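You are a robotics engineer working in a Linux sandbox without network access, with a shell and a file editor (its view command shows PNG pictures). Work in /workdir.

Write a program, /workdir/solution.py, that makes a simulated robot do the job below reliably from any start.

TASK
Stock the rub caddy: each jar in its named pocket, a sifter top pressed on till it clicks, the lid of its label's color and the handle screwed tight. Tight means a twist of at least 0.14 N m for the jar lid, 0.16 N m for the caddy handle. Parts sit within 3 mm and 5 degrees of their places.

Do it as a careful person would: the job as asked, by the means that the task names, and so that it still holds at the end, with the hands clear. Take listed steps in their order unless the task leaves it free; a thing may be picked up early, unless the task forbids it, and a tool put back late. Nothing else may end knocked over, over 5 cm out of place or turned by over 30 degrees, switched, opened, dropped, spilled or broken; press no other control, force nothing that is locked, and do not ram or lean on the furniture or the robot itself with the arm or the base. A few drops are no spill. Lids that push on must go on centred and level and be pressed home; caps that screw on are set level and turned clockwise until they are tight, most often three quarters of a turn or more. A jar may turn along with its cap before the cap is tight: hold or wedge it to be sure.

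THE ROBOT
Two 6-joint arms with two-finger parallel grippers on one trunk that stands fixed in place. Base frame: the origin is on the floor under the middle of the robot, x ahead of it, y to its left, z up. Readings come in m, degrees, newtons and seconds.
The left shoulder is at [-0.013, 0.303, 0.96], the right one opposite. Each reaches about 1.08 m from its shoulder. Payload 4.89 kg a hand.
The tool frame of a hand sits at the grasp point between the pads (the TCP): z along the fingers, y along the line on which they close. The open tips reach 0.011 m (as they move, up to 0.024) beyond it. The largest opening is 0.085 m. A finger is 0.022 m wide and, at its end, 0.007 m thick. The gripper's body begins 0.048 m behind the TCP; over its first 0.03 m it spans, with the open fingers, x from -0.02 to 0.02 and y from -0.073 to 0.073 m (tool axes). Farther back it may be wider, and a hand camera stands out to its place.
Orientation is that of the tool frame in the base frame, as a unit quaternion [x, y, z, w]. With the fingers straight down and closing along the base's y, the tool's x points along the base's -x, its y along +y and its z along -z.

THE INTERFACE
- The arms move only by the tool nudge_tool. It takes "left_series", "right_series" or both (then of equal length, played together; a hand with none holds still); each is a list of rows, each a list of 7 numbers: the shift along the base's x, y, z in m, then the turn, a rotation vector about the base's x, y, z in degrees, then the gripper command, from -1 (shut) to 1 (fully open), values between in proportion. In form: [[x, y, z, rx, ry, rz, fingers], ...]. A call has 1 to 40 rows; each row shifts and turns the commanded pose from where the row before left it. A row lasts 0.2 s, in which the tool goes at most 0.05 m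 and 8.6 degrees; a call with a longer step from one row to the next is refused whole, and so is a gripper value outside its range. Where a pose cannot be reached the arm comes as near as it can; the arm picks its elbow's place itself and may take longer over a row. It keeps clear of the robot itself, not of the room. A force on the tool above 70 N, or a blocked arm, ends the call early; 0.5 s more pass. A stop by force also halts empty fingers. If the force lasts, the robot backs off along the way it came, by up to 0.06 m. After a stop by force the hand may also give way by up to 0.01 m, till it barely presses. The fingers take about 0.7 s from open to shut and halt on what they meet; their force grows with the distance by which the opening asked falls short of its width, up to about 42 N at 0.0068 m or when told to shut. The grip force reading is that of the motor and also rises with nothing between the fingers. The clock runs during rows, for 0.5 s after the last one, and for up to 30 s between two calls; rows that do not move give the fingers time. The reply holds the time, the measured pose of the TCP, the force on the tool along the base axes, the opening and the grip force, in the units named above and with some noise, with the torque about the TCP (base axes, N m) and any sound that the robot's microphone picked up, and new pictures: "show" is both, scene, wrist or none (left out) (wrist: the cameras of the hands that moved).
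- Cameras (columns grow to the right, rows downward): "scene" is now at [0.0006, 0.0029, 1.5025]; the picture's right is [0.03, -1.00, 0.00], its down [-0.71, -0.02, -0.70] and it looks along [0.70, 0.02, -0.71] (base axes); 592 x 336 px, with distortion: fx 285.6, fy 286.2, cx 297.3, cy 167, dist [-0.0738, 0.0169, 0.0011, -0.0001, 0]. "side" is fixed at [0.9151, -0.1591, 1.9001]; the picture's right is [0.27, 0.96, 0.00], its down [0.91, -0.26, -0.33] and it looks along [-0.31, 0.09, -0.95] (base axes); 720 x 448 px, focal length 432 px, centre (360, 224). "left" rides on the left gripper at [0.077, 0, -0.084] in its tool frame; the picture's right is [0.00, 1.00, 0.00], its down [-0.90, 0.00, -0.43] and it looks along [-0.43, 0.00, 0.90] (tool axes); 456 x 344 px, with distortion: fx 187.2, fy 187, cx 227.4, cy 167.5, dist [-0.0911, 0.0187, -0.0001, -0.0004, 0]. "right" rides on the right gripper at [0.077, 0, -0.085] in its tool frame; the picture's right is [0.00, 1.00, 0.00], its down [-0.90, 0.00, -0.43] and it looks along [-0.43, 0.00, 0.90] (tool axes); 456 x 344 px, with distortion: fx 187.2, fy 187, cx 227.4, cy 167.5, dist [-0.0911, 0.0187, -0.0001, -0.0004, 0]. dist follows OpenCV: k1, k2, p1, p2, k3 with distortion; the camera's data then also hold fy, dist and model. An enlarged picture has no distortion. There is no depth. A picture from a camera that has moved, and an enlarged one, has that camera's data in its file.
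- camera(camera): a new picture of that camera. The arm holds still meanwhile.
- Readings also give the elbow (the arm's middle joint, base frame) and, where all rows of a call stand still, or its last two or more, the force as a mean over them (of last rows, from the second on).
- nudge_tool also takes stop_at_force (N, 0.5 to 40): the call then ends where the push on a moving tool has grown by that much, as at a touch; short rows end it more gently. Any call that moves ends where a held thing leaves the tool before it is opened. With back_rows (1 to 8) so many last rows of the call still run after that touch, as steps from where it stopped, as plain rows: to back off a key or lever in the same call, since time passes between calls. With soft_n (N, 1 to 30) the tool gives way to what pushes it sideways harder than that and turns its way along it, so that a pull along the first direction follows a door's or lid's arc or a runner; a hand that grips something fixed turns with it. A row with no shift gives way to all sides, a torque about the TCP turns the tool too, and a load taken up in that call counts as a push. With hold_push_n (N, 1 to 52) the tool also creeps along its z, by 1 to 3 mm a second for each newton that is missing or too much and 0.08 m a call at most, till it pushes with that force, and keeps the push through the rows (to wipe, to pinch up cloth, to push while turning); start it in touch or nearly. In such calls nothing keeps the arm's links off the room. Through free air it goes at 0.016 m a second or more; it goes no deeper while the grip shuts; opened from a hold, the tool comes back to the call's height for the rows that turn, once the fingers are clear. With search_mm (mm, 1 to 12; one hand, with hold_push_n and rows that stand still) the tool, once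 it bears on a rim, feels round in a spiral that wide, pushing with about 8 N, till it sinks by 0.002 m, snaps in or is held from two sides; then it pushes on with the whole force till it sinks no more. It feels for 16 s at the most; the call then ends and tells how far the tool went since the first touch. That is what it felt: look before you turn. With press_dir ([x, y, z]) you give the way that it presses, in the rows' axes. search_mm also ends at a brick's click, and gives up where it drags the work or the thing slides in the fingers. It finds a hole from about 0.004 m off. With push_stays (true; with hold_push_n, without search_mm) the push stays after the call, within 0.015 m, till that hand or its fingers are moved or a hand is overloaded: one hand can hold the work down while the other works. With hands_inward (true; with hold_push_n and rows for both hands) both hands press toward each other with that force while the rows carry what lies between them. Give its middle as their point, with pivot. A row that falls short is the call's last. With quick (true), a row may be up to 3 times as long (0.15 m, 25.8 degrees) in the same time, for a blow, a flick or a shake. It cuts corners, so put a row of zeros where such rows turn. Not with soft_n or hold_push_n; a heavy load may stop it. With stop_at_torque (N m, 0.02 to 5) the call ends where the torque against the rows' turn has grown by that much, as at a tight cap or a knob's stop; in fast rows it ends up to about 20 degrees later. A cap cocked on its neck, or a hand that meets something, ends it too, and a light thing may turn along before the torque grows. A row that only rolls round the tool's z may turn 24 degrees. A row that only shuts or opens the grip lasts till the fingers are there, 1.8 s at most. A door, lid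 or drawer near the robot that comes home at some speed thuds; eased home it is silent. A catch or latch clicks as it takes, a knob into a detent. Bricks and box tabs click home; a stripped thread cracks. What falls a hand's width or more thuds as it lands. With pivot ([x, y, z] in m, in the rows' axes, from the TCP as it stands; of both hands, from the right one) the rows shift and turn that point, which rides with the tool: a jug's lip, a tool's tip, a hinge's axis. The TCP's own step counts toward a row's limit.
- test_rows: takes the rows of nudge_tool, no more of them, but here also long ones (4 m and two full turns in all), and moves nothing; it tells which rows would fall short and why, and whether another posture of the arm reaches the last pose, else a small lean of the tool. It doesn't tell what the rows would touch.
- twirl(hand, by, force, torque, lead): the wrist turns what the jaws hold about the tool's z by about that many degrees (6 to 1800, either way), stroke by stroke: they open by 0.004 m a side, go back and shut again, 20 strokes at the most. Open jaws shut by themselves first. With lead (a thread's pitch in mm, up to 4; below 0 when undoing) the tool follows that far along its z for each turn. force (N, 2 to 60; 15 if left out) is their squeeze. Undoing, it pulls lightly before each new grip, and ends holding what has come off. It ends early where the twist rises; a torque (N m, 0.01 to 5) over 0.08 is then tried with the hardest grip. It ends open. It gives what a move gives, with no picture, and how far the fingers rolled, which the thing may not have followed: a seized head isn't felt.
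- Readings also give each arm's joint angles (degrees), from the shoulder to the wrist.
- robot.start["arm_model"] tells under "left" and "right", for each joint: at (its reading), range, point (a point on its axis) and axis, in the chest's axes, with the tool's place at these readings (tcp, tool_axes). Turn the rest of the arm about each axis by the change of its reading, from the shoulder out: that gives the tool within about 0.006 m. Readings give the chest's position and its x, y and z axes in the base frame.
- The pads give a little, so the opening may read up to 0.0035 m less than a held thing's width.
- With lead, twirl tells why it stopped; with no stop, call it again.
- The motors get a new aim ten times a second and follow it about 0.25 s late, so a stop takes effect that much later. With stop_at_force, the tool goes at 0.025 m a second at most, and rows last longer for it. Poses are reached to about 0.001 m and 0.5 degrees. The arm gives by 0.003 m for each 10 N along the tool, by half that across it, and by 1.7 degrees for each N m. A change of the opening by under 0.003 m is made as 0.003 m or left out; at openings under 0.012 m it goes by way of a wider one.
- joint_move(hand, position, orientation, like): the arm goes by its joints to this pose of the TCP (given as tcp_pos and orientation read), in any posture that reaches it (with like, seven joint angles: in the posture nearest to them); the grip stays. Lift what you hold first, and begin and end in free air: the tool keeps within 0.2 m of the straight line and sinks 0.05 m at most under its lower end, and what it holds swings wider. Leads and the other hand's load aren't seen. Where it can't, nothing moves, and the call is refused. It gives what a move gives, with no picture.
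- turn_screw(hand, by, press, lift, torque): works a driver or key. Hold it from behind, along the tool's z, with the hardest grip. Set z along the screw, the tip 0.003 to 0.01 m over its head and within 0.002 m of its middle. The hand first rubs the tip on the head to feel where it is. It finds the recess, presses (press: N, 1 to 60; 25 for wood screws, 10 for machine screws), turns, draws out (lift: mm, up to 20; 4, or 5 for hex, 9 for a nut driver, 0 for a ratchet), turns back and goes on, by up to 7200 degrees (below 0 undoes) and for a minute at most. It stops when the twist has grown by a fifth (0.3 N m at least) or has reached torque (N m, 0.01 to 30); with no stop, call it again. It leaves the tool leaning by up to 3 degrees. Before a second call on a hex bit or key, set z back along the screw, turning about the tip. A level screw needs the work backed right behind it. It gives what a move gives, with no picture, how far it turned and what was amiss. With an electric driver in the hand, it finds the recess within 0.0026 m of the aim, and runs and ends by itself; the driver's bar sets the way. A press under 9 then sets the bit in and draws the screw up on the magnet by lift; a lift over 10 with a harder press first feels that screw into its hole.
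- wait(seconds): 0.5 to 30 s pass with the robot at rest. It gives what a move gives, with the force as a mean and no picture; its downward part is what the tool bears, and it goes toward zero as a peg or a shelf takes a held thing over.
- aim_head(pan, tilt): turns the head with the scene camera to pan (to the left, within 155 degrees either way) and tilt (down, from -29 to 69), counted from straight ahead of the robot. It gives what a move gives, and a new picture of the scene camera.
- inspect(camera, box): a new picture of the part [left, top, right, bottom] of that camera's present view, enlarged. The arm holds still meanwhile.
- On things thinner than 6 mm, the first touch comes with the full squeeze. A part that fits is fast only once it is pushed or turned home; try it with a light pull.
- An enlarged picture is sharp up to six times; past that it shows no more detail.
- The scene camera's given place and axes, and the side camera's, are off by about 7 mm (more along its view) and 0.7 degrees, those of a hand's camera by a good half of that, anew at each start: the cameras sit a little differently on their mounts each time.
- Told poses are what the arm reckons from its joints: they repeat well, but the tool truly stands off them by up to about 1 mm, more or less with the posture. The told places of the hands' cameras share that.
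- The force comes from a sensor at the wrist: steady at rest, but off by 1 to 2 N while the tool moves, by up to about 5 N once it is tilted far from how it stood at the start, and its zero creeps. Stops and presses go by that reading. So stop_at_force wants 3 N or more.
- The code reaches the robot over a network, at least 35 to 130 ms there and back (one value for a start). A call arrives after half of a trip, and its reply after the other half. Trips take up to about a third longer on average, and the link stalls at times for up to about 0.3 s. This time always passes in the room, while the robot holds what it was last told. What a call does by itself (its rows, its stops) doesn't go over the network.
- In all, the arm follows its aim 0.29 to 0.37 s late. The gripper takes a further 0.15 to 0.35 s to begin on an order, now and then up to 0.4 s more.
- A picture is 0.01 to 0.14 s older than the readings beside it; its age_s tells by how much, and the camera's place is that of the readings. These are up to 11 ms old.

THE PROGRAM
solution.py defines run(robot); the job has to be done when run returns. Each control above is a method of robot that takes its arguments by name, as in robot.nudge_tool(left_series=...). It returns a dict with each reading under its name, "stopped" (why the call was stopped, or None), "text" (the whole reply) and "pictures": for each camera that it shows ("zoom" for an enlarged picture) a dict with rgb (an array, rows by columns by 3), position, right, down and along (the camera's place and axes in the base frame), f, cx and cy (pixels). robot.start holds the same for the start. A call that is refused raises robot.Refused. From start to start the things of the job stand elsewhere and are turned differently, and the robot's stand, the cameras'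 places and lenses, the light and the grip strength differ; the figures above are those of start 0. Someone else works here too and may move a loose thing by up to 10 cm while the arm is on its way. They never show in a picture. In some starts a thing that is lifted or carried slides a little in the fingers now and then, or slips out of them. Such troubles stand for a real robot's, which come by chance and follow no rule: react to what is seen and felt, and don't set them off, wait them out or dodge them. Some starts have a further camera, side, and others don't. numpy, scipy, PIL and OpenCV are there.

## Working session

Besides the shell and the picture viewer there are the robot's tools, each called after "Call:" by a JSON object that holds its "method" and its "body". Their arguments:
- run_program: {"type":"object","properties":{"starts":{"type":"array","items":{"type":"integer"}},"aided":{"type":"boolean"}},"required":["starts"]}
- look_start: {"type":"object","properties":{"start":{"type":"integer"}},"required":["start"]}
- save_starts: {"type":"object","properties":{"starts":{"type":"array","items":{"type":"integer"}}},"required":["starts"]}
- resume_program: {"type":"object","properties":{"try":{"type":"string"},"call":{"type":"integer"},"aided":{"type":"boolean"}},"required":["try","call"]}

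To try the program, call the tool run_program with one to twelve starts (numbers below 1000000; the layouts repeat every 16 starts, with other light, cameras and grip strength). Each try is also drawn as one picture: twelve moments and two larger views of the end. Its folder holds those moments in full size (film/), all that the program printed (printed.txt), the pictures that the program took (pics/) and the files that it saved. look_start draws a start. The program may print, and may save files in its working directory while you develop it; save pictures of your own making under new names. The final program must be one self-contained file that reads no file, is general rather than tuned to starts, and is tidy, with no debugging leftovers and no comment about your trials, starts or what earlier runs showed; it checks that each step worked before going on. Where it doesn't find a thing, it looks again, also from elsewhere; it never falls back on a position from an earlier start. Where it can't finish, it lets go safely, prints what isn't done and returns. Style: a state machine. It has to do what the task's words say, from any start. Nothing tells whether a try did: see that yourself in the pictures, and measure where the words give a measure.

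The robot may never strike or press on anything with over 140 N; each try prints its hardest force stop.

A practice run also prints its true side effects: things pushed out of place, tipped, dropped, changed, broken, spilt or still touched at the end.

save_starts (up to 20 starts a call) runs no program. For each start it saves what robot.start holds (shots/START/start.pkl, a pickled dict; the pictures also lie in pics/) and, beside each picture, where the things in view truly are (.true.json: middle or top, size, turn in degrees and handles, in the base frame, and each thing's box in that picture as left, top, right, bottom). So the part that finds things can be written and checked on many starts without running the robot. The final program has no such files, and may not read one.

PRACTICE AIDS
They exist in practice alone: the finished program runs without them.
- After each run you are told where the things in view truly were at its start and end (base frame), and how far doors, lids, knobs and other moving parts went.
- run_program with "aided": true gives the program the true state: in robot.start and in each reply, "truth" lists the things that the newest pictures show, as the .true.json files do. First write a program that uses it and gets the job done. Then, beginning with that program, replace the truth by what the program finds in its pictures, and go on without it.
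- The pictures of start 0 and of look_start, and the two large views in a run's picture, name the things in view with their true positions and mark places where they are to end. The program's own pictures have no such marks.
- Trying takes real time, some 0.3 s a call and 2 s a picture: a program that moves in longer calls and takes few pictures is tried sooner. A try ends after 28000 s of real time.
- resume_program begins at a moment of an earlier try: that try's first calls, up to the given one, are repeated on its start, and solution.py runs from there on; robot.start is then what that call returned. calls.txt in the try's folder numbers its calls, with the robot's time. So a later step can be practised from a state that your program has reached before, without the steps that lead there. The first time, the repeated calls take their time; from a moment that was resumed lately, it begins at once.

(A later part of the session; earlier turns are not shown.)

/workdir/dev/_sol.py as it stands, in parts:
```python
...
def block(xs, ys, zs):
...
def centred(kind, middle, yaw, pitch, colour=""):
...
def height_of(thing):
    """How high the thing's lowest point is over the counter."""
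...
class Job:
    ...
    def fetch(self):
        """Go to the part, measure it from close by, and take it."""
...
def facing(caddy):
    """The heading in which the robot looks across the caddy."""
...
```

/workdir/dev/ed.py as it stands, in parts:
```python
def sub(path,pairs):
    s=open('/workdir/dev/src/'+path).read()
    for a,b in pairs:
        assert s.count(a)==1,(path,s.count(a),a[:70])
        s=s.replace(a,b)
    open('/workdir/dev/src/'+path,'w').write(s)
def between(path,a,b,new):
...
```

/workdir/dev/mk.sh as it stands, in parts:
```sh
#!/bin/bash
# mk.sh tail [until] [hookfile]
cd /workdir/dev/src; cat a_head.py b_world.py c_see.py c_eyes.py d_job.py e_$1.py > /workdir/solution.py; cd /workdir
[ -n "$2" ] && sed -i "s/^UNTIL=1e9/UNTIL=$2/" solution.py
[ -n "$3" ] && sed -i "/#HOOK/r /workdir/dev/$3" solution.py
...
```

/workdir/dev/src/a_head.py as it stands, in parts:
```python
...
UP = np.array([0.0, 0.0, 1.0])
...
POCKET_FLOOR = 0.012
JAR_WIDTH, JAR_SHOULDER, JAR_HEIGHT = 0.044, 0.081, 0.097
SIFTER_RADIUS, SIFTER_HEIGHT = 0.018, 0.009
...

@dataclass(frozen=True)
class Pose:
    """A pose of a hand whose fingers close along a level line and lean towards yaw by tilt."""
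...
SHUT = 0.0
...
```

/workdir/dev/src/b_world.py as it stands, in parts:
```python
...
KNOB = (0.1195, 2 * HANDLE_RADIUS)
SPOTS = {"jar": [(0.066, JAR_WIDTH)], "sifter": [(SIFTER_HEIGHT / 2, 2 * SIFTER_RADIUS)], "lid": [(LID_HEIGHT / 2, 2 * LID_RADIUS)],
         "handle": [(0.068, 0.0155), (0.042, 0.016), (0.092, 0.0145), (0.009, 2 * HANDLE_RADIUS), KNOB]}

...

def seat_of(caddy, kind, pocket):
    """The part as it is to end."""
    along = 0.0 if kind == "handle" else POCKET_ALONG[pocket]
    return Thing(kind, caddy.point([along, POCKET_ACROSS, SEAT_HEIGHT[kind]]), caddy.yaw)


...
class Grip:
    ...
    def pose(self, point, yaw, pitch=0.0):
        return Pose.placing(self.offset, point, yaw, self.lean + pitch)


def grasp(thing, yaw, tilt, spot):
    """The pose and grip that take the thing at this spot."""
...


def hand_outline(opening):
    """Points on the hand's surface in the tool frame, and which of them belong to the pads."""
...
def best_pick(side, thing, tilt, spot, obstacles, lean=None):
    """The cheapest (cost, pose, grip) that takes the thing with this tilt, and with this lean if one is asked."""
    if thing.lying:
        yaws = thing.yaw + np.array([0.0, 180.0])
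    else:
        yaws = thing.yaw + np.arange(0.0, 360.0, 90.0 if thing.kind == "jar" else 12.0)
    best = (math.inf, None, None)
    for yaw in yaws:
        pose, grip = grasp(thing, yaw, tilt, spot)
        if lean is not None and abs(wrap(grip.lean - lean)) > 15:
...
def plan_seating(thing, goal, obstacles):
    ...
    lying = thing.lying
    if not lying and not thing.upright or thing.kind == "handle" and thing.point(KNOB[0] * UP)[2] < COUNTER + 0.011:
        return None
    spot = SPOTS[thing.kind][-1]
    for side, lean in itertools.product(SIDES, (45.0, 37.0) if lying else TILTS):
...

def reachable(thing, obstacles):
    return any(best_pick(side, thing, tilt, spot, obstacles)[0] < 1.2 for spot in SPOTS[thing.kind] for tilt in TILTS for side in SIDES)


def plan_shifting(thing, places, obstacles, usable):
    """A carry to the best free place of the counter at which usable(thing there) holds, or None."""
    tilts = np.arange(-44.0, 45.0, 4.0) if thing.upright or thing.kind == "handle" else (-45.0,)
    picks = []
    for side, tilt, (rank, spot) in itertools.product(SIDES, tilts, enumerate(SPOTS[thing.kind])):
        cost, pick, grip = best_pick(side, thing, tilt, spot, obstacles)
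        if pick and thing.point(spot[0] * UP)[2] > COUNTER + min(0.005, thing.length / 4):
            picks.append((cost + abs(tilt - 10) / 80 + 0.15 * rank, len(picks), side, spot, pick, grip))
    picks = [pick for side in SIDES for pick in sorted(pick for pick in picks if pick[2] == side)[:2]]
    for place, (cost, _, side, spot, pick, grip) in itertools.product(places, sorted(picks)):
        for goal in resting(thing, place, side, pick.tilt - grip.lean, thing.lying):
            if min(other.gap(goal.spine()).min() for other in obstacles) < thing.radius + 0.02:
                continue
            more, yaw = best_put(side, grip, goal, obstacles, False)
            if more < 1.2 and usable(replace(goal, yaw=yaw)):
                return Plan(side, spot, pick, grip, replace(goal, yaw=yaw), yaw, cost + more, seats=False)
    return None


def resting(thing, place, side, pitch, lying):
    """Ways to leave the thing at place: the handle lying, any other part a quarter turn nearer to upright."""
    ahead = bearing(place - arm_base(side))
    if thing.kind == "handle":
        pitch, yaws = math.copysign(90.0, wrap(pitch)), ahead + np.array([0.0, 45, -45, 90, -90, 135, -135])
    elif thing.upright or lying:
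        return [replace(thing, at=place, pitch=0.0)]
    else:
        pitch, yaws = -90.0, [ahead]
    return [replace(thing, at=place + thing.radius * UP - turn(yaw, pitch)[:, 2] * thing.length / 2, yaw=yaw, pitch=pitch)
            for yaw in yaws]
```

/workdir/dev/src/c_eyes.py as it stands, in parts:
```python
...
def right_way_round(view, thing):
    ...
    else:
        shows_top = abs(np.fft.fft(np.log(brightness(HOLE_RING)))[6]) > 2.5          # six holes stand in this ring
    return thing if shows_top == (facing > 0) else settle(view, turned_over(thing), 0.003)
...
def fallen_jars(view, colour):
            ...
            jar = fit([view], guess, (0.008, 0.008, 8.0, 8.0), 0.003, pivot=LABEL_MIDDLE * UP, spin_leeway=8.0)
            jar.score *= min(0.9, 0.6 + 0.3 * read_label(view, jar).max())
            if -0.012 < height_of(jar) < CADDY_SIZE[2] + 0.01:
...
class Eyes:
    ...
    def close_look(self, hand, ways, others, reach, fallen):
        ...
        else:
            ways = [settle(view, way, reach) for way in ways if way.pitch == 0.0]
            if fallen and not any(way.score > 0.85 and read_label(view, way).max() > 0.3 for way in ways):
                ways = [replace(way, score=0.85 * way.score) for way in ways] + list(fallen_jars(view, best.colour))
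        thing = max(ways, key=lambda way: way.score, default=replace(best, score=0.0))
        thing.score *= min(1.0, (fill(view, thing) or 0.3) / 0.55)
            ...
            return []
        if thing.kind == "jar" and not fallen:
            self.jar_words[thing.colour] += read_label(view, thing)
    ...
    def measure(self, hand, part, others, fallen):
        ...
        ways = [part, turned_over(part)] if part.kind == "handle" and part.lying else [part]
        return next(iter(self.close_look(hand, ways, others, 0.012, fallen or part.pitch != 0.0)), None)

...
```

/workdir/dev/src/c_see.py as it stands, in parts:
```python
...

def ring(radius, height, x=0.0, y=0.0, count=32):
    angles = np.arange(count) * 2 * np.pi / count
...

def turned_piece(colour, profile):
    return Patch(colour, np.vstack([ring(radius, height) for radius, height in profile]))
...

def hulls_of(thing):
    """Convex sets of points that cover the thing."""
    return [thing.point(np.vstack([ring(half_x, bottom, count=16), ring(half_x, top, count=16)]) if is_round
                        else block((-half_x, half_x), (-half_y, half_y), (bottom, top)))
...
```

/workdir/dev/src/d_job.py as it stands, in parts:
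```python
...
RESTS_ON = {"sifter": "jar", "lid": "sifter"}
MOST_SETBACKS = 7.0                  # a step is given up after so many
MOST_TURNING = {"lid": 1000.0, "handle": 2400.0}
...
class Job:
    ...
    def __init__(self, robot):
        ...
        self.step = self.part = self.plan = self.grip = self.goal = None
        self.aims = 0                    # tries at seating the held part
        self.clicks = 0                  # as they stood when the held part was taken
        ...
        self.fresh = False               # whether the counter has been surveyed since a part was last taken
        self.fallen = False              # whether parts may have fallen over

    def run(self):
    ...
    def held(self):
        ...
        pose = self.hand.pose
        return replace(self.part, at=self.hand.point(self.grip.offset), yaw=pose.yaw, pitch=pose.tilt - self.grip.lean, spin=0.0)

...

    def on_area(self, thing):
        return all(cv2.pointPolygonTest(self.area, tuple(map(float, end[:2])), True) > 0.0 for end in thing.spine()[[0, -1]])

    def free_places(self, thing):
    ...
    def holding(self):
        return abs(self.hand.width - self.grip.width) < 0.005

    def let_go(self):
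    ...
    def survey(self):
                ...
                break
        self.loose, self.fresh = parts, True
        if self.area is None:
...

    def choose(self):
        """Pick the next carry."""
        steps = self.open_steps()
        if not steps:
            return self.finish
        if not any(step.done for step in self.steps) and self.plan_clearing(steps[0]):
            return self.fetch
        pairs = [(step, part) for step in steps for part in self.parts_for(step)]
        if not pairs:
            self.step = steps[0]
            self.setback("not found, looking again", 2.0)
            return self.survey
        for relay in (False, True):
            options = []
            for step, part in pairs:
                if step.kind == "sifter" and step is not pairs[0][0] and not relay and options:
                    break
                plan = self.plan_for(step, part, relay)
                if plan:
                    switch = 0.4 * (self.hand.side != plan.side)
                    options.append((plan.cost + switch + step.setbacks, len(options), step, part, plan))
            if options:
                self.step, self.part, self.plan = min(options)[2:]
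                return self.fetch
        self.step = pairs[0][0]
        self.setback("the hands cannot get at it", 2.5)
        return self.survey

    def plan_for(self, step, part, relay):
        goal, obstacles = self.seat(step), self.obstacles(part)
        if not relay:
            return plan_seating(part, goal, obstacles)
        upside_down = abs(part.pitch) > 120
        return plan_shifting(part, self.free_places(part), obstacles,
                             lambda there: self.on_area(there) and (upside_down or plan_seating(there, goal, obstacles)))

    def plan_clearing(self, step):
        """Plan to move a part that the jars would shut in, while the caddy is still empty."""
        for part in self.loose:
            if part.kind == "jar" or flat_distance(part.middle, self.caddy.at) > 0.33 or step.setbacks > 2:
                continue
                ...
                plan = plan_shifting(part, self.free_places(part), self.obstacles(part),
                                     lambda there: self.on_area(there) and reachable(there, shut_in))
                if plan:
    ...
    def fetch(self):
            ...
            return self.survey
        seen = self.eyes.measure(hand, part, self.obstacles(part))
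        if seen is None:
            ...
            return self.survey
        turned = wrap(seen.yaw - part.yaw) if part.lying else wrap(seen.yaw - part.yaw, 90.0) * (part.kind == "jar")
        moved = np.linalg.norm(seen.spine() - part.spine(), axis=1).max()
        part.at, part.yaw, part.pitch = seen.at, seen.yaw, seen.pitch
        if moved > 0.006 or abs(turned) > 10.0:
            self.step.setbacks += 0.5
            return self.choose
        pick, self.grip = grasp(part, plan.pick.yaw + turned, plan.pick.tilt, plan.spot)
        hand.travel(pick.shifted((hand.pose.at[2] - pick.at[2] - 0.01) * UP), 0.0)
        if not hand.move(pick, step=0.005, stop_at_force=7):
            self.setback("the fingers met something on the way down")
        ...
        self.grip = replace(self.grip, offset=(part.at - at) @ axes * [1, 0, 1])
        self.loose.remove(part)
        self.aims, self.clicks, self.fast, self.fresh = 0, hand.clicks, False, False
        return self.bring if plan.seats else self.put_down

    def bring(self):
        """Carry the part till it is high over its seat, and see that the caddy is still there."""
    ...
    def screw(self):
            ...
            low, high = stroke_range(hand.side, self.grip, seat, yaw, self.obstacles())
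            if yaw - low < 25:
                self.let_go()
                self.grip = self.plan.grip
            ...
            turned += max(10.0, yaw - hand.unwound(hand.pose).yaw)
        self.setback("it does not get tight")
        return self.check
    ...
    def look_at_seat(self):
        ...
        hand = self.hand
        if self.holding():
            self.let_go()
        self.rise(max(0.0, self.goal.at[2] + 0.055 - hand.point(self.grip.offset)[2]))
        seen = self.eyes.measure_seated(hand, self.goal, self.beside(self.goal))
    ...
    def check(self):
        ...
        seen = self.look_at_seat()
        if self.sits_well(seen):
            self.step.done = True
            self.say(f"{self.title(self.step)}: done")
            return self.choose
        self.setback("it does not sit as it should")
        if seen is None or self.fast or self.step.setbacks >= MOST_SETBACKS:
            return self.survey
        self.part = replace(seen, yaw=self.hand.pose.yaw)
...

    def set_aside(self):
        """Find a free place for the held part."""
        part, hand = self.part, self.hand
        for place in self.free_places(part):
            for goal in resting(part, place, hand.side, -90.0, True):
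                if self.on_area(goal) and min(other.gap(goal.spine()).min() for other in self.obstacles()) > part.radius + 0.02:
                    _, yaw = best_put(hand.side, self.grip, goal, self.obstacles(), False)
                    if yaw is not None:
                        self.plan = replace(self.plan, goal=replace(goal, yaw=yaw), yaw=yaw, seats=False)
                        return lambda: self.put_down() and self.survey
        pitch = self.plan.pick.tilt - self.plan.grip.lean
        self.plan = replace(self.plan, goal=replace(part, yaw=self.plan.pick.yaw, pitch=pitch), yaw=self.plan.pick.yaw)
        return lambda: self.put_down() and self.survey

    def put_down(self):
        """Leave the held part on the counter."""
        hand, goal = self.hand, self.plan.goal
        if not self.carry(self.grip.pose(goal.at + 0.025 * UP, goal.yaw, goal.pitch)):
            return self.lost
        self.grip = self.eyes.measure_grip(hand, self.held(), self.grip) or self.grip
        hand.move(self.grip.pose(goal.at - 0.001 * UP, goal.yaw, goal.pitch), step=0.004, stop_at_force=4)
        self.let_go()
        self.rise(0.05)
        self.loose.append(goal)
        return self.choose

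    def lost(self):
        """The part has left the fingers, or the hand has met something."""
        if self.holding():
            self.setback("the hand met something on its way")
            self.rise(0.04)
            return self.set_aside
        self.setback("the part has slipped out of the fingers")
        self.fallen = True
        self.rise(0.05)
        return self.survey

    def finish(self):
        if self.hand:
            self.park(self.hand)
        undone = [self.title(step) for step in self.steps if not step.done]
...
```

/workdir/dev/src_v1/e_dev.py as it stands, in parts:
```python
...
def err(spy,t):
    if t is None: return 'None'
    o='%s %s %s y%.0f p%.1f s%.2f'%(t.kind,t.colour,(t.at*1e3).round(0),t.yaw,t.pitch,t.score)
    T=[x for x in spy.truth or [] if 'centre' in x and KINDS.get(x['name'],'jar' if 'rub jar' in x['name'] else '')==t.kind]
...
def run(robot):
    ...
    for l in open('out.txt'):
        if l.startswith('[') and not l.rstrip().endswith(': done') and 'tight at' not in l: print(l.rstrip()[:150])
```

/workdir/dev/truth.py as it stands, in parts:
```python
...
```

View /workdir/view/a.png

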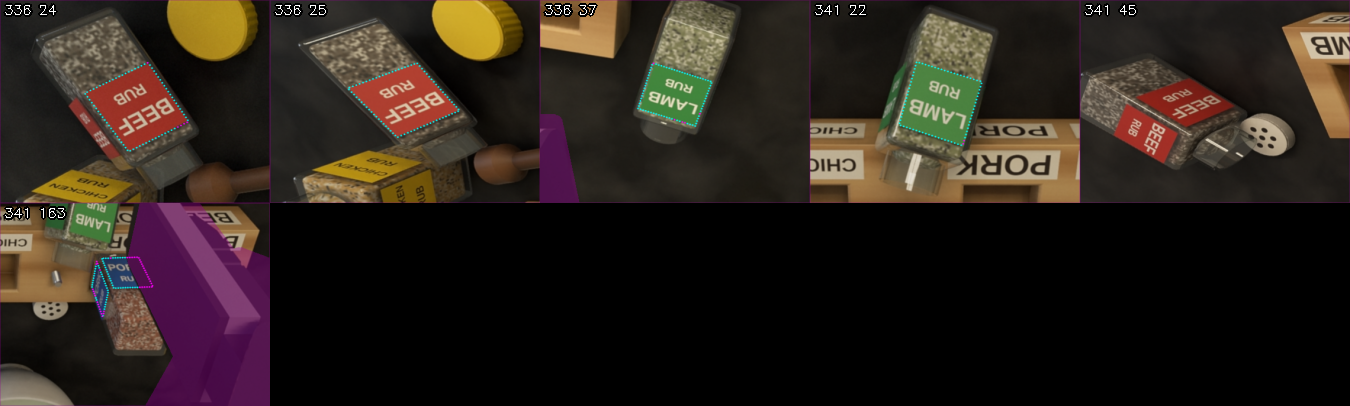

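```bash
cd /workdir/dev; python - <<'E'
from ed import *
sub('c_eyes.py',[('[6]) > 2.5 ','[6]) > 4.0 '),('> 0.87','> 0.85'),
('''            jar.score *= min(0.9, 0.6''','''            if abs(jar.pitch - 90.0) < 15.0:
                level = replace(jar, pitch=90.0, spin=45.0 * round(jar.spin / 45.0))
                level.at = jar.point(LABEL_MIDDLE * UP) - LABEL_MIDDLE * level.axes[:, 2]
                level = fit([view], level, (0.008, 0.008, 8.0, 0.0), 0.005, pivot=LABEL_MIDDLE * UP)
                jar = level if level.score > jar.score - 0.03 else jar
            jar.score *= min(0.9, 0.6''')])
sub('b_world.py',[
('''SPOTS = {"jar": [(0.066, JAR_WIDTH)], "sifter": [(SIFTER_HEIGHT / 2, 2 * SIFTER_RADIUS)], "lid": [(LID_HEIGHT / 2, 2 * LID_RADIUS)],
''','''SPOTS = {"jar": [(0.062, JAR_WIDTH), (0.045, JAR_WIDTH), (0.025, JAR_WIDTH)],
         "sifter": [(0.002, 2 * SIFTER_RADIUS)], "lid": [(0.006, 2 * LID_RADIUS)],
'''),
('return Pose.placing(self.offset, point, yaw, self.lean + pitch)','return Pose.placing(self.offset, point, yaw, wrap(self.lean + pitch))'),
])
between('b_world.py','def grasp(thing','def hand_outline','''def grasp_yaws(thing):
    """The yaws in which a hand can close on the thing."""
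    if thing.lying:
        return thing.yaw + np.array([0.0, 180.0])
    if thing.kind == "jar":
        return bearing(thing.axes[:, 0]) + np.arange(0.0, 360.0, 90.0)
    return thing.yaw + np.arange(0.0, 360.0, 12.0)


def grasp(thing, yaw, tilt, spot):
    """The pose and grip that take the thing at this spot."""
    axis, (held_at, width) = thing.axes[:, 2], spot
    lean = wrap(tilt - math.degrees(math.atan2(-axis @ heading(yaw), axis[2])))

    def corner_at(point, slant, edge):
        """The pose in which the leading corners of the pads, of a hand that slants so, lie round the point."""
        return Pose.placing(np.array([math.copysign(edge, slant) if slant else 0.0, 0.0, tip_length(width)]), point, yaw, tilt)

    def lift(slant):
        return 0.003 * abs(math.sin(math.radians(slant)))

    if thing.kind == "jar":
        width = min(JAR_DIAGONAL, JAR_WIDTH * float(abs(heading(yaw + 90.0) @ thing.axes[:, :2]).sum()))
    if thing.kind in CAPS and abs(lean) < 90.0:
        pose = corner_at(thing.point((held_at + lift(lean)) * UP), lean, 0.008)
    elif thing.kind in CAPS:
        pose = corner_at(thing.point((thing.length - held_at - lift(lean)) * UP), wrap(lean + 180.0), 0.008)
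    elif thing.lying:
        centre = thing.point(held_at * UP)
        pose = corner_at(np.array([*centre[:2], max(centre[2] - 0.013, COUNTER + 0.002)]), tilt, 0.011)
    elif thing.kind == "jar":
        pose = Pose(thing.middle + 0.0275 * np.sign(axis[2]) * axis, yaw, tilt)
    else:
        pose = corner_at(thing.point(held_at * UP) - 0.01 * UP, tilt, 0.008)
    return pose, Grip(pose.offset(thing.at), lean, width)


''')
sub('a_head.py',[('JAR_WIDTH, JAR_SHOULDER, JAR_HEIGHT = 0.044, 0.081, 0.097','JAR_WIDTH, JAR_DIAGONAL, JAR_SHOULDER, JAR_HEIGHT = 0.044, 0.058, 0.081, 0.097')])
sub('b_world.py',[('''    if thing.lying:
        yaws = thing.yaw + np.array([0.0, 180.0])
    else:
        yaws = thing.yaw + np.arange(0.0, 360.0, 90.0 if thing.kind == "jar" else 12.0)
    best = (math.inf, None, None)
    for yaw in yaws:
''','''    best = (math.inf, None, None)
    for yaw in grasp_yaws(thing):
'''),
('''    if not lying and not thing.upright or thing.kind == "handle" and thing.point(KNOB[0] * UP)[2] < COUNTER + 0.011:
        return None
''','''    if not (thing.upright or lying and thing.kind == "handle" and thing.point(KNOB[0] * UP)[2] > COUNTER + 0.011):
        return None
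'''),
])
between('b_world.py','def reachable(',None,'''def reachable(thing, obstacles):
    """Whether a hand can take the thing with ease; a jar or cap on its side, in such a way that it can be stood up."""
    ways = [(-45.0, 45.0), (45.0, -45.0)] if thing.lying and thing.kind != "handle" else [(tilt, None) for tilt in TILTS]
    return any(best_pick(side, thing, tilt, spot, obstacles, lean)[0] < 1.2
               for spot in SPOTS[thing.kind] for tilt, lean in ways for side in SIDES)


def picks_of(thing, obstacles):
    """All the ways to take the thing, as plans that still lack a goal."""
    spots = SPOTS[thing.kind] if thing.lying or thing.kind == "handle" else SPOTS[thing.kind][:1]
    for side, tilt, (rank, spot) in itertools.product(SIDES, np.arange(-56.0, 45.0, 4.0), enumerate(spots)):
        for lean in (tilt - thing.pitch, tilt + thing.pitch) if thing.lying else (None,):
            cost, pick, grip = best_pick(side, thing, tilt, spot, obstacles, lean)
            is_thin = thing.kind == "handle" and thing.point(spot[0] * UP)[2] < COUNTER + 0.005
            is_shallow = thing.kind in CAPS and pick and 57.0 < abs(grip.lean) < 123.0
            if pick and not is_thin and not is_shallow:
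                yield Plan(side, spot, pick, grip, thing, pick.yaw, cost + abs(tilt - 10) / 160 + 0.15 * rank, seats=False)


def plan_shifting(thing, places, obstacles, usable):
    """A carry to the best free place of the counter at which usable(thing there) holds, or None.

    The handle is left lying. Any other part is left upright or, if the hand cannot turn it that far, on its side.
    """
    picks = list(picks_of(thing, obstacles))
    choices = [(-90.0, 90.0)] if thing.kind == "handle" else [(0.0,)] if thing.upright else [(0.0,), (-90.0, 90.0)]
    for pitches in choices:
        ways = [(replace(plan, cost=plan.cost + abs(tilt - 10) / 160), pitch) for plan in picks for pitch in pitches
                for tilt in [wrap(plan.grip.lean + pitch)] if -57.0 < tilt < 60.0]
        ways.sort(key=lambda way: way[0].cost)
        ways = [way for side in SIDES for way in [way for way in ways if way[0].side == side][:2]]
        for place, (plan, pitch) in itertools.product(places, sorted(ways, key=lambda way: way[0].cost)):
            for goal in resting(thing, place, plan.side, pitch):
                if min(other.gap(goal.spine()).min() for other in obstacles) > thing.radius + 0.02:
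                    cost, yaw = best_put(plan.side, plan.grip, goal, obstacles, False)
                    if cost < 1.2 and usable(replace(goal, yaw=yaw)):
                        return replace(plan, goal=replace(goal, yaw=yaw), yaw=yaw, cost=plan.cost + cost)
    return None


def resting(thing, place, side, pitch):
    """Ways to leave the thing at place with this pitch."""
    if pitch == 0.0:
        return [replace(thing, at=place, pitch=0.0, spin=0.0)]
    return [replace(thing, at=place + thing.radius * UP - turn(yaw, pitch)[:, 2] * thing.length / 2, yaw=yaw, pitch=pitch, spin=0.0)
            for yaw in bearing(place - arm_base(side)) + np.array([0.0, 45, -45, 90, -90, 135, -135])]


@dataclass
class Push:
    """A level stroke of the shut fingers that shoves a part into the open."""
    side: str
    start: Pose
    end: Pose
    cost: float


def plan_pushing(thing, obstacles, straying):
    """The best push after which a hand can take the thing, or None. straying(thing there) is the cost of a place."""
    def gaps(there):
        return np.array([other.gap(there.spine()).min() for other in obstacles])

    least_gaps = np.minimum(gaps(thing), thing.radius + 0.003) - 0.004
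    ways = grasp_yaws(thing)[0] + np.arange(0.0, 360.0, 30.0 if thing.kind in CAPS and not thing.lying else 90.0)
    shoves = [(distance + straying(replace(thing, at=thing.at + distance * heading(way))), distance, way)
              for distance in (0.025, 0.045, 0.07, 0.1, 0.14, 0.19, 0.25) for way in ways]
    for cost, distance, way in sorted(shoves):
        path = [replace(thing, at=thing.at + share * distance * heading(way)) for share in np.linspace(0.2, 1.0, 5)]
        if all((gaps(there) > least_gaps).all() for there in path) and reachable(path[-1], obstacles):
            stroke = best_stroke(thing, way, distance, obstacles)
            if stroke:
                return Push(*stroke, cost)
    return None


def best_stroke(thing, way, distance, obstacles):
    """The (side, start, end) with which the shut finger tips push the thing that far, or None."""
    along = heading(way)
    # What lies against the caddy may be reached only over the caddy's top.
    heights = [COUNTER + min(0.012, thing.length / 4)] + [COUNTER + CADDY_SIZE[2] + 0.003] * (thing.kind == "jar" and thing.lying)
    behind = max(((hull - thing.middle) @ -along).max() for hull in hulls_of(thing))
    best = (0.002, None)
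    for height, side, swing, tilt in itertools.product(heights, SIDES, (0, 90, 180, 270), (0.0, 20.0, -20.0, 40.0)):
        corner = np.array([math.copysign(0.011, tilt) if tilt else 0.0, 0.0, tip_length(SHUT)])
        tips = Pose.placing(corner, np.array([*thing.middle[:2], height]), way + swing, tilt)
        starts = (tips.shifted(-(behind + back) * along) for back in np.arange(0.004, 0.04, 0.004))
        start = next((pose for pose in starts if thing.gap(pose.point(hand_outline(SHUT)[0])).min() > 0.004), None)
        if start and posture(side, start.shifted(0.03 * UP)):
            stroke = [start.shifted(share * (distance + 0.004) * along) for share in np.linspace(0.0, 1.0, 5)]
            room = min(0.01, *(clearance(side, pose, SHUT, obstacles) for pose in stroke))
            merit = room * (1.0 - abs(tilt) / 100 - off_heading(side, start) / 600)
            best = max(best, (merit, (side, start, stroke[-1])), key=lambda entry: entry[0])
    return best[1]
''')
# hulls_of belongs with the things
s=open('src/c_see.py').read(); i=s.index('\n\ndef hulls_of'); hull=s[i:]; s=s[:i]
i=s.index('def ring('); j=s.index('def turned_piece'); rb=s[i:j]; s=s[:i]+s[j:]
open('src/c_see.py','w').write(s)
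sub('a_head.py',[('@dataclass(frozen=True)\nclass Pose:',rb+'@dataclass(frozen=True)\nclass Pose:')])
sub('b_world.py',[('\n\ndef seat_of(',hull+'\n\ndef seat_of(')])

sub('d_job.py',[
('MOST_SETBACKS = 7.0 ','MOST_SETBACKS = 10.0'),
('''        self.fallen = False              # whether parts may have fallen over
''','''        self.stale = False               # whether parts may lie otherwise than they are listed
        self.fallen = False              # whether parts may have fallen over
'''),
('pitch=pose.tilt - self.grip.lean, spin=0.0)','pitch=wrap(pose.tilt - self.grip.lean), spin=0.0)'),
('''    def on_area(self, thing):
        return all(cv2.pointPolygonTest(self.area, tuple(map(float, end[:2])), True) > 0.0 for end in thing.spine()[[0, -1]])
''','''    def straying(self, thing):
        """How far the thing stands out of the area, which is known to be bare counter."""
        return max(0.0, *(-cv2.pointPolygonTest(self.area, tuple(map(float, end[:2])), True) for end in thing.spine()[[0, -1]]))
'''),
('''        return abs(self.hand.width - self.grip.width) < 0.005
''','''        return min(self.grip.width, self.plan.spot[1]) - 0.005 < self.hand.width < self.grip.width + 0.005
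'''),
('self.loose, self.fresh = parts, True','self.loose, self.fresh, self.stale = parts, True, False'),
('lambda there: self.on_area(there) and reachable(there, shut_in))','lambda there: not self.straying(there) and reachable(there, shut_in))'),
('seen = self.eyes.measure(hand, part, self.obstacles(part))','seen = self.eyes.measure(hand, part, self.obstacles(part), self.fallen)'),
('''        turned = wrap(seen.yaw - part.yaw) if part.lying else wrap(seen.yaw - part.yaw, 90.0) * (part.kind == "jar")
        moved = np.linalg.norm(seen.spine() - part.spine(), axis=1).max()
        part.at, part.yaw, part.pitch = seen.at, seen.yaw, seen.pitch
        if moved > 0.006 or abs(turned) > 10.0:
            self.step.setbacks += 0.5
            return self.choose
        pick, self.grip = grasp(part, plan.pick.yaw + turned, plan.pick.tilt, plan.spot)
        hand.travel(pick.shifted((hand.pose.at[2] - pick.at[2] - 0.01) * UP), 0.0)
''','''        turned = min(wrap(grasp_yaws(seen) - plan.pick.yaw), key=abs)
        moved = np.linalg.norm(seen.spine() - part.spine(), axis=1).max()
        vars(part).update(vars(seen))
        pick, self.grip = grasp(part, plan.pick.yaw + turned, plan.pick.tilt, plan.spot)
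        if moved > 0.006 or abs(turned) > 10.0 or self.grip.width > plan.grip.width + 0.004:
            self.step.setbacks += 0.5
            return self.choose
        hand.travel(pick.shifted((hand.pose.at[2] - pick.at[2] - 0.01) * UP), 0.0)
'''),
])
between('d_job.py','    def choose(self):','    def plan_clearing','''    def choose(self):
        """Pick the next carry."""
        steps = self.open_steps()
        if not steps:
            return self.finish
        if self.stale:
            return self.survey
        if not any(step.done for step in self.steps) and self.plan_clearing(steps[0]):
            return self.fetch
        pairs = [(step, part) for step in steps for part in self.parts_for(step)]
        if not pairs:
            self.step = steps[0]
            self.setback("not found, looking again", 3.0)
            return self.survey
        # A jar that has fallen over is stood up first, before more jars in the caddy shut it in.
        toppled = [(step, part) for step, part in pairs if part.kind == "jar" and not part.upright]
        others = [pair for pair in pairs if pair not in toppled]
        for some, planner in ((toppled, self.plan_relay), (toppled, self.plan_push),
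                              (others, self.plan_direct), (others, self.plan_relay), (others, self.plan_push)):
            options = []
            for step, part in some:
                if step.kind == "sifter" and options and step is not options[0][2]:
                    break
                plan = planner(step, part)
                if plan:
                    options.append((plan.cost + 0.4 * (self.hand.side != plan.side) + step.setbacks, len(options), step, part, plan))
            if options:
                self.step, self.part, self.plan = min(options)[2:]
                return self.push if isinstance(self.plan, Push) else self.fetch
        self.step = pairs[0][0]
        self.setback("the hands cannot get at it", 3.5)
        return self.survey

    def plan_direct(self, step, part):
        return plan_seating(part, self.seat(step), self.obstacles(part))

    def plan_relay(self, step, part):
        """Plan to put the part where, and how, it can be seated from or else stood up."""
        seat, obstacles = self.seat(step), self.obstacles(part)

        def usable(there):
            on_side = there.lying and there.kind != "handle"
            return not self.straying(there) and (reachable(there, obstacles) if on_side else plan_seating(there, seat, obstacles))

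        return plan_shifting(part, self.free_places(part), obstacles, usable)

    def plan_push(self, step, part):
        return plan_pushing(part, self.obstacles(part), lambda there: 2.0 * self.straying(there))

''')
sub('d_job.py',[('''    def bring(self):''','''    def push(self):
        """Shove a part that the fingers cannot close on into the open."""
        hand = self.use(self.plan.side)
        self.setback("pushing it clear")
        hand.travel(self.plan.start.shifted(0.05 * UP), TRAVEL_FLOOR + 0.06, opening=SHUT)
        if hand.move(self.plan.start, step=0.005, stop_at_force=5):
            hand.move(self.plan.end, step=0.005, stop_at_force=8)
            way = self.plan.end.at - self.plan.start.at
            hand.move(hand.pose.shifted(-0.003 * way / np.linalg.norm(way)))
        self.rise(0.06)
        return self.survey

    def bring(self):''')])
between('d_job.py','    def set_aside(self):','    def finish(self):','''    def set_aside(self):
        """Find a free place for the held part; failing that, it goes back to where it was."""
        part, hand, plan = self.part, self.hand, self.plan
        self.stale = True
        pitch = math.copysign(90.0, -self.grip.lean) if part.kind == "handle" else 0.0
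        for place in self.free_places(part):
            for goal in resting(part, place, hand.side, pitch):
                if not self.straying(goal) and min(other.gap(goal.spine()).min() for other in self.obstacles()) > part.radius + 0.02:
                    _, yaw = best_put(hand.side, self.grip, goal, self.obstacles(), False)
                    if yaw is not None:
                        self.plan = replace(plan, goal=replace(goal, yaw=yaw), yaw=yaw, seats=False)
                        return self.put_down
        self.plan = replace(plan, goal=replace(self.source, yaw=plan.pick.yaw, pitch=wrap(plan.pick.tilt - plan.grip.lean)), seats=False)
        return self.put_down

    def put_down(self):
        """Leave the held part on the counter."""
        hand, goal = self.hand, self.plan.goal
        if not self.carry(within_reach(hand.side, self.grip.pose(goal.at + 0.04 * UP, goal.yaw, goal.pitch))):
            if not self.holding():
                return self.lost
            goal = replace(self.held(), at=np.array([*self.held().at[:2], goal.at[2]]))
        self.grip = self.eyes.measure_grip(hand, self.held(), self.grip) or self.grip
        hand.move(self.grip.pose(goal.at + 0.03 * UP, goal.yaw, goal.pitch), offset=self.grip.offset)
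        hand.move(self.grip.pose(goal.at - 0.001 * UP, goal.yaw, goal.pitch), step=0.004, stop_at_force=4)
        self.let_go()
        self.rise(0.05)
        self.loose.append(goal)
        if goal.kind != "handle" and not self.source.upright:
            self.setback("stood up" if goal.upright else "laid on its side, to be stood up", 0.5)
            self.stale = self.fallen = True
        return self.choose

    def lost(self):
        """The part has shifted in the fingers or left them, or the hand has met something."""
        held_as_before = self.holding()
        self.rise(0.04)
        if self.hand.width > 0.01:
            self.setback("the hand met something on its way" if held_as_before else "the part has shifted in the fingers")
            self.grip = replace(self.grip, width=self.hand.width)
            self.fallen |= not held_as_before
            return self.set_aside
        self.setback("the part has slipped out of the fingers")
        self.fallen = True
        return self.survey

''')
sub('d_job.py',[('''        self.loose.remove(part)
''','''        self.loose.remove(part)
        self.source = part
'''),('''        self.aims = 0                    # tries''','''        self.source = None               # the held part as it lay on the counter
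        self.aims = 0                    # tries''')])
E
./mk.sh run; cat t12.py
```

```text
1995 solution.py
from rp import *
from truth import truth
class R: start=pickle.load(open('/workdir/shots/0/start.pkl','rb'))
def mkjob(n):
    T=tthings(truth(n)); j=Job(R); j.caddy=[t for t in T if t.kind=='caddy'][0]; j.caddy.at[2]=COUNTER; j.loose=[t for t in T if t.kind!='caddy']
    for t,c in zip([t for t in j.loose if t.kind=='lid'],COLOURS): t.colour=c
    corners = j.caddy.point(np.array(list(itertools.product((-0.5, 0.5), (-0.5, 0.5), (0,)))) * CADDY_SIZE)
    j.area=cv2.convexHull(np.vstack([corners]+[t.middle for t in j.loose])[:,:2].astype(np.float32))[:,0]
    j.hand=j.hands['left']; j.say=lambda t:print('   ',t); return j
def play(j):
    o=[]; t0=time.time()
    for k in range(30):
        s=j.choose()
        if s==j.finish: break
        if s==j.survey: continue
        p=j.plan; j.hand=j.hands[p.side]; j.loose.remove(j.part)
        o.append('%s%s%s%d:%.1f'%('' if p.seats else 'MOVE-',j.part.kind[0].upper(),p.side[0],p.grip.lean,p.cost))
        if p.seats: j.step.done=True
        else: j.loose.append(p.goal)
    return '%.0fs '%(time.time()-t0)+' '.join(o)
if __name__=='__main__':
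    for n in map(int,sys.argv[1:]): print(n,play(mkjob(n)))
```

```bash
cd /workdir/dev; python - <<'E'
from ed import *
sub('b_world.py',[('''        centre = thing.point(held_at * UP)
        pose = corner_at(np.array([*centre[:2], max(centre[2] - 0.013, COUNTER + 0.002)]), tilt, 0.011)
''','''        pose = corner_at(thing.point(held_at * UP) - 0.013 * UP, tilt, 0.011)
'''),
('''    return pose, Grip(pose.offset(thing.at), lean, width)
''','''    lowest = pose.point(block((-0.011, 0.011), (0.0,), (tip_length(width),)))[:, 2].min()
    pose = pose.shifted(max(0.0, COUNTER + 0.002 - lowest) * UP)
    return pose, Grip(pose.offset(thing.at), lean, width)
''')])
sub('c_eyes.py',[('''            ways = [settle(view, way, reach) for way in ways if way.pitch == 0.0]
''','''            ways = [fit([view], way, (0.008, 0.004, 8.0, 0.0), reach) if way.pitch else settle(view, way, reach) for way in ways]
'''),('thing = max(ways, key=lambda way: way.score, default=replace(best, score=0.0))','thing = max(ways, key=lambda way: way.score)'),
('''            if fallen and not any(way.score > 0.85 and read_label(view, way).max() > 0.3 for way in ways):
                ways = [replace(way, score=0.85 * way.score) for way in ways] + list(fallen_jars(view, best.colour))
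''','''            if best.pitch or fallen and not (ways[0].score > 0.85 and read_label(view, ways[0]).max() > 0.3):
                ways = [replace(ways[0], score=0.75 * ways[0].score), *fallen_jars(view, best.colour)]
'''),('fallen or part.pitch != 0.0','fallen'),('''thing.kind == "jar" and not fallen:''','''thing.kind == "jar":''')])
sub('d_job.py',[('''        if not self.carry(within_reach(hand.side, self.grip.pose(goal.at + 0.04 * UP, goal.yaw, goal.pitch))):
            if not self.holding():
                return self.lost
            goal = replace(self.held(), at=np.array([*self.held().at[:2], goal.at[2]]))
''','''        arrived = self.carry(within_reach(hand.side, self.grip.pose(goal.at + 0.04 * UP, goal.yaw, goal.pitch)))
        if not self.holding() or not arrived and self.step.setbacks < MOST_SETBACKS:
            return self.lost
'''),
('goal.at + 0.03 * UP, goal.yaw, goal.pitch), offset=self.grip.offset)','goal.at + 0.025 * UP, goal.yaw, goal.pitch), offset=self.grip.offset, stop_at_force=7)'),
('''            if yaw - low < 25:
''','''            if yaw - low < 25 or not self.holding():
'''),
('''            if not self.holding():
                return self.lost
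            if self.turn_to(''','''            if not self.holding():
                return self.check
            if self.turn_to('''),
('self.setback("it does not get tight")','self.setback("it does not get tight", MOST_SETBACKS)'),
('''        if self.holding():
            self.let_go()
        self.rise(max''','''        if hand.opening == SHUT and hand.width > 0.01:
            self.let_go()
        self.rise(max'''),
('''        if self.sits_well(seen):
            self.step.done''','''        if self.sits_well(seen) and (self.fast or self.step.kind not in MOST_TURNING):
            self.step.done'''),
('''        self.setback("it does not sit as it should")
''','''        self.setback("it does not sit as it should")
        self.fallen |= seen is None
'''),
])
E
sed -i 's/        p=j.plan; j.hand/        if s==j.push: p=j.plan; d=p.end.at-p.start.at; d*=1-.004\/np.linalg.norm(d); j.part.at=j.part.at+d; j.step.setbacks+=1; o.append("PUSH%.0f"%(np.linalg.norm(d)*1e3)); continue\n        p=j.plan; j.hand/; s/else: j.loose.append(p.goal)/else: j.loose.append(p.goal); j.step.setbacks+=.5*(j.part.kind!="handle")/' t12.py
python t12.py 0 1 2 3 4 5 6 7 8 9 10 11 12 13 14 15 > /tmp/new.txt; cp -r src src_new; rm -r src; cp -r src_v1 src; sed 's/if s==j.push:/if 0:/' t12.py > t12o.py; python t12o.py 0 1 2 3 4 5 6 7 8 9 10 11 12 13 14 15 > /tmp/old.txt; rm -r src; mv src_new src; diff <(cut -d' ' -f1,3- /tmp/old.txt) <(cut -d' ' -f1,3- /tmp/new.txt); cut -d' ' -f2 /tmp/new.txt | tr '\n' ' '; grep MOVE /tmp/new.txt
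```

```text
25s 28s 24s 14s 19s 20s 13s 14s 20s 20s 20s 12s 14s 19s 13s 14s 0 25s MOVE-Sr32:0.5 Jr20:0.2 Jr20:0.2 Jr45:0.8 Jl45:0.8 Sl20:1.0 Sr20:1.0 Sr20:1.0 Sr20:1.0 Lr20:0.8 Lr20:0.8 Lr20:1.1 Ll30:1.1 Hr45:1.1
1 28s Jl20:0.1 Jl20:0.3 Jl20:0.5 Jl20:1.0 Sl20:0.9 Sl20:1.0 Sl20:1.1 Sl0:1.6 Ll20:0.8 Ll20:0.9 Ll20:1.1 Ll0:1.1 MOVE-Hl-82:0.5 Hl45:1.2
2 24s Jl20:0.2 Jr20:0.3 Jr20:0.7 Jr20:0.8 Sr30:1.2 Sl20:1.0 Sr20:1.0 Sr20:2.1 Lr20:0.8 Lr30:1.0 Ll20:0.8 Ll20:0.9 MOVE-Hr-74:0.8 Hl45:1.2
4 19s Jl20:0.4 Jr20:0.2 Jr20:0.7 Jr20:0.7 Sr20:0.9 Sr20:1.0 Sl30:1.2 Sl20:1.1 Ll30:1.1 Lr20:0.8 Lr20:0.9 Lr30:1.1 MOVE-Hr98:0.6 Hr45:1.0
6 13s Jl37:0.6 Jr20:0.3 Jr45:0.7 Jl45:0.5 Sl37:1.3 Sl45:1.4 Sr30:1.3 Sr20:1.4 Lr30:1.1 Lr30:1.3 Ll45:1.4 Ll45:1.6 MOVE-Hr98:0.7 Hr45:1.3
9 20s Jl20:0.2 Jl20:0.2 Jl20:0.7 Jl0:0.9 Sl20:1.1 Sl20:1.1 Sl20:1.0 Sl20:1.0 Ll20:0.7 Ll20:0.8 Ll20:0.9 Ll20:1.2 MOVE-Hl98:0.4 Hl45:0.6
15 14s Jl30:0.6 Jr20:0.2 Jr45:0.5 Jr45:0.7 Sr37:1.3 Sr30:1.1 Sr30:1.0 Sr30:1.0 Lr30:1.0 Lr30:1.1 Lr30:1.2 Ll20:1.1 MOVE-Hr98:1.1 Hr45:1.0
```

```bash
cd /workdir/dev; cat > t22.py <<'E'
from t12 import *
def scene(seed,kind):
    rng=np.random.default_rng(seed); j=mkjob(seed%16)
    j.eyes.tag_words=np.eye(4); j.eyes.jar_words={c:np.eye(4)[i] for i,c in enumerate(COLOURS)}
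    order=('jar','sifter','lid','handle'); same=[s for s in j.steps if s.kind==kind]; rng.shuffle(same); k=rng.integers(len(same))
    for s in [s for s in j.steps if order.index(s.kind)<order.index(kind)]+same[:k]:
        j.loose.remove(j.parts_for(s)[0]); s.done=True
    step=same[k]; part=j.parts_for(step)[0]; j.loose.remove(part)
    for s in j.steps:
        if s is not step and not s.done: s.setbacks=99
    if kind=='sifter': j.parts_for=lambda s:[t for t in j.loose if t.kind=='sifter' and t.score==7]
    while True:
        c=part.middle+rng.uniform(0,1)**1.5*(j.seat(step).at-part.middle)+rng.normal(0,.04,3); c[2]=COUNTER
        pitch=rng.choice({'jar':[90,90,90,90,0],'handle':[90]}.get(kind,[0,180,180,90])); spin=rng.choice([0,0,0,45])*(kind=='jar' and pitch==90)
        t=centred(kind,c,rng.uniform(-180,180),float(pitch),part.colour); t.spin=float(spin); t.at=t.at-height_of(t)*UP; t.score=7
        def pen(t):
            pts=np.vstack([h for h in hulls_of(t)]+[(a+b)/2 for h in hulls_of(t) for a,b in((h,h[::-1]),(h,np.roll(h,1,0)))]+[t.spine()])
            return min(min(o.gap(pts).min(),o.gap(t.spine()[1:-1]).min()-t.radius*(kind!='handle')) for o in j.obstacles())
        if pen(t)>0: break
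    j.loose.append(t); j.fallen=True
    return j,step,t,pen(t)
def go(j,step):
    o=[]; tm=0
    for k in range(12):
        t0=time.time(); s=j.choose(); tm=max(tm,time.time()-t0)
        if s==j.finish or s==j.survey: return False,o,tm
        p=j.plan; j.hand=j.hands[p.side]
        if s==j.push: d=p.end.at-p.start.at; d*=1-.004/np.linalg.norm(d); j.part.at=j.part.at+d; step.setbacks+=1; o.append("PUSH%.0f"%(np.linalg.norm(d)*1e3)); continue
        j.loose.remove(j.part)
        if p.seats: return True,o,tm
        o.append('%s t%d>%d p%d'%(p.side[0],p.pick.tilt,wrap(p.grip.lean+p.goal.pitch),p.goal.pitch)); j.loose.append(p.goal); step.setbacks+=.5
    return False,o,tm
if __name__=='__main__':
    kind=sys.argv[1]; ok=0; N=range(int(sys.argv[2]),int(sys.argv[3])); import collections; C=collections.Counter(); T=[]
    for seed in N:
        j,step,t,pen=scene(seed,kind); j.say=lambda t:0; d=desc(t); loc=(t.middle-j.caddy.at)@turn(facing(j.caddy))
        r,o,tm=go(j,step); ok+=r; C[' '.join(x[:4] if x[0]=='P' else x.split()[-1].replace('-','') for x in o)]+=1; T.append(tm)
        if not r or len(o)>3 or tm>15: print(seed,r,d,'loc',(loc[:2]*1e3).round(),'gap %.0f'%(pen*1e3),o,'%.0fs'%tm,flush=True)
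    print(kind,ok,len(N),C,np.percentile(T,[50,90,100]))
E
(python t22.py jar 0 100 > /tmp/a.txt 2>&1 &) ; python t22.py lid 0 40; python t22.py sifter 0 40; sleep 20; cat /tmp/a.txt
```

```text
lid 40 40 Counter({'p90 p0': 25, '': 10, 'p0': 5}) [1.42 2.4  3.35]
37 False sifter  [950.  -6. 928.] y-157 p90 s7.00 loc [109.  44.] gap -22 [] 0s
sifter 39 40 Counter({'p90 p0': 23, '': 10, 'p0': 7}) [0.99 1.99 3.63]
jar 100 100 Counter({'p0': 59, '': 23, 'p90 p0': 12, 'PUSH p0': 3, 'p0 p0': 2, 'p0 PUSH p0': 1}) [0.78 1.32 4.84]
```

```bash
cd /workdir/dev; cat > h_drop.py <<'E'
    DROP=('jar',); STOP='sifter'
    rng=np.random.default_rng(int(abs(robot.start['left_tcp_pos'][0])*1e4)+int(robot.start['pictures']['left']['rgb'].sum())%1000); hit=set(); carry=job.carry; nudge=spy.__getattr__('nudge_tool'); fetch=job.fetch
    def dropping(pose):
        if job.step not in hit and job.plan.seats and job.part.kind in DROP:
            hit.add(job.step); h=job.hand
            def once(**k):
                rows=[list(r) for r in k[h.side+'_series']]; n=int(len(rows)*rng.uniform(0,.85)**1.5); print('[drop] %s %s after %d of %d rows'%(job.part.kind,job.part.colour,n,len(rows)))
                for r in rows[n:n+3]: r[6]=2*(job.grip.width+.012)/.085-1
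                del spy.nudge_tool; return nudge(**{h.side+'_series':rows})
            spy.nudge_tool=once
        return carry(pose)
    job.carry=dropping
    def fetching():
        if job.step.kind==STOP: raise Over
        return fetch()
    job.fetch=fetching
E
python - <<'E'
from ed import *
sub('e_dev.py',[("""        if l.startswith('[') and not l.rstrip().endswith(': done') and 'tight at' not in l: print(l.rstrip()[:150])""","""        if l.startswith('[') and not l.rstrip().endswith(': done') and 'tight at' not in l: print(l.rstrip()[:150].replace('the ','').replace('of pocket ',''))
    print('done:',''.join(s.kind[0] for s in job.steps if s.done))"""),
("y%.0f p%.1f s%.2f'%(t.kind,t.colour,(t.at*1e3).round(0),t.yaw,t.pitch,t.score)","y%.0f p%.1f r%.0f s%.2f'%(t.kind,t.colour,(t.at*1e3).round(0),t.yaw,t.pitch,t.spin,t.score)")])
E
./mk.sh dev 1e9 h_drop.py
```

```text
2083 solution.py
```

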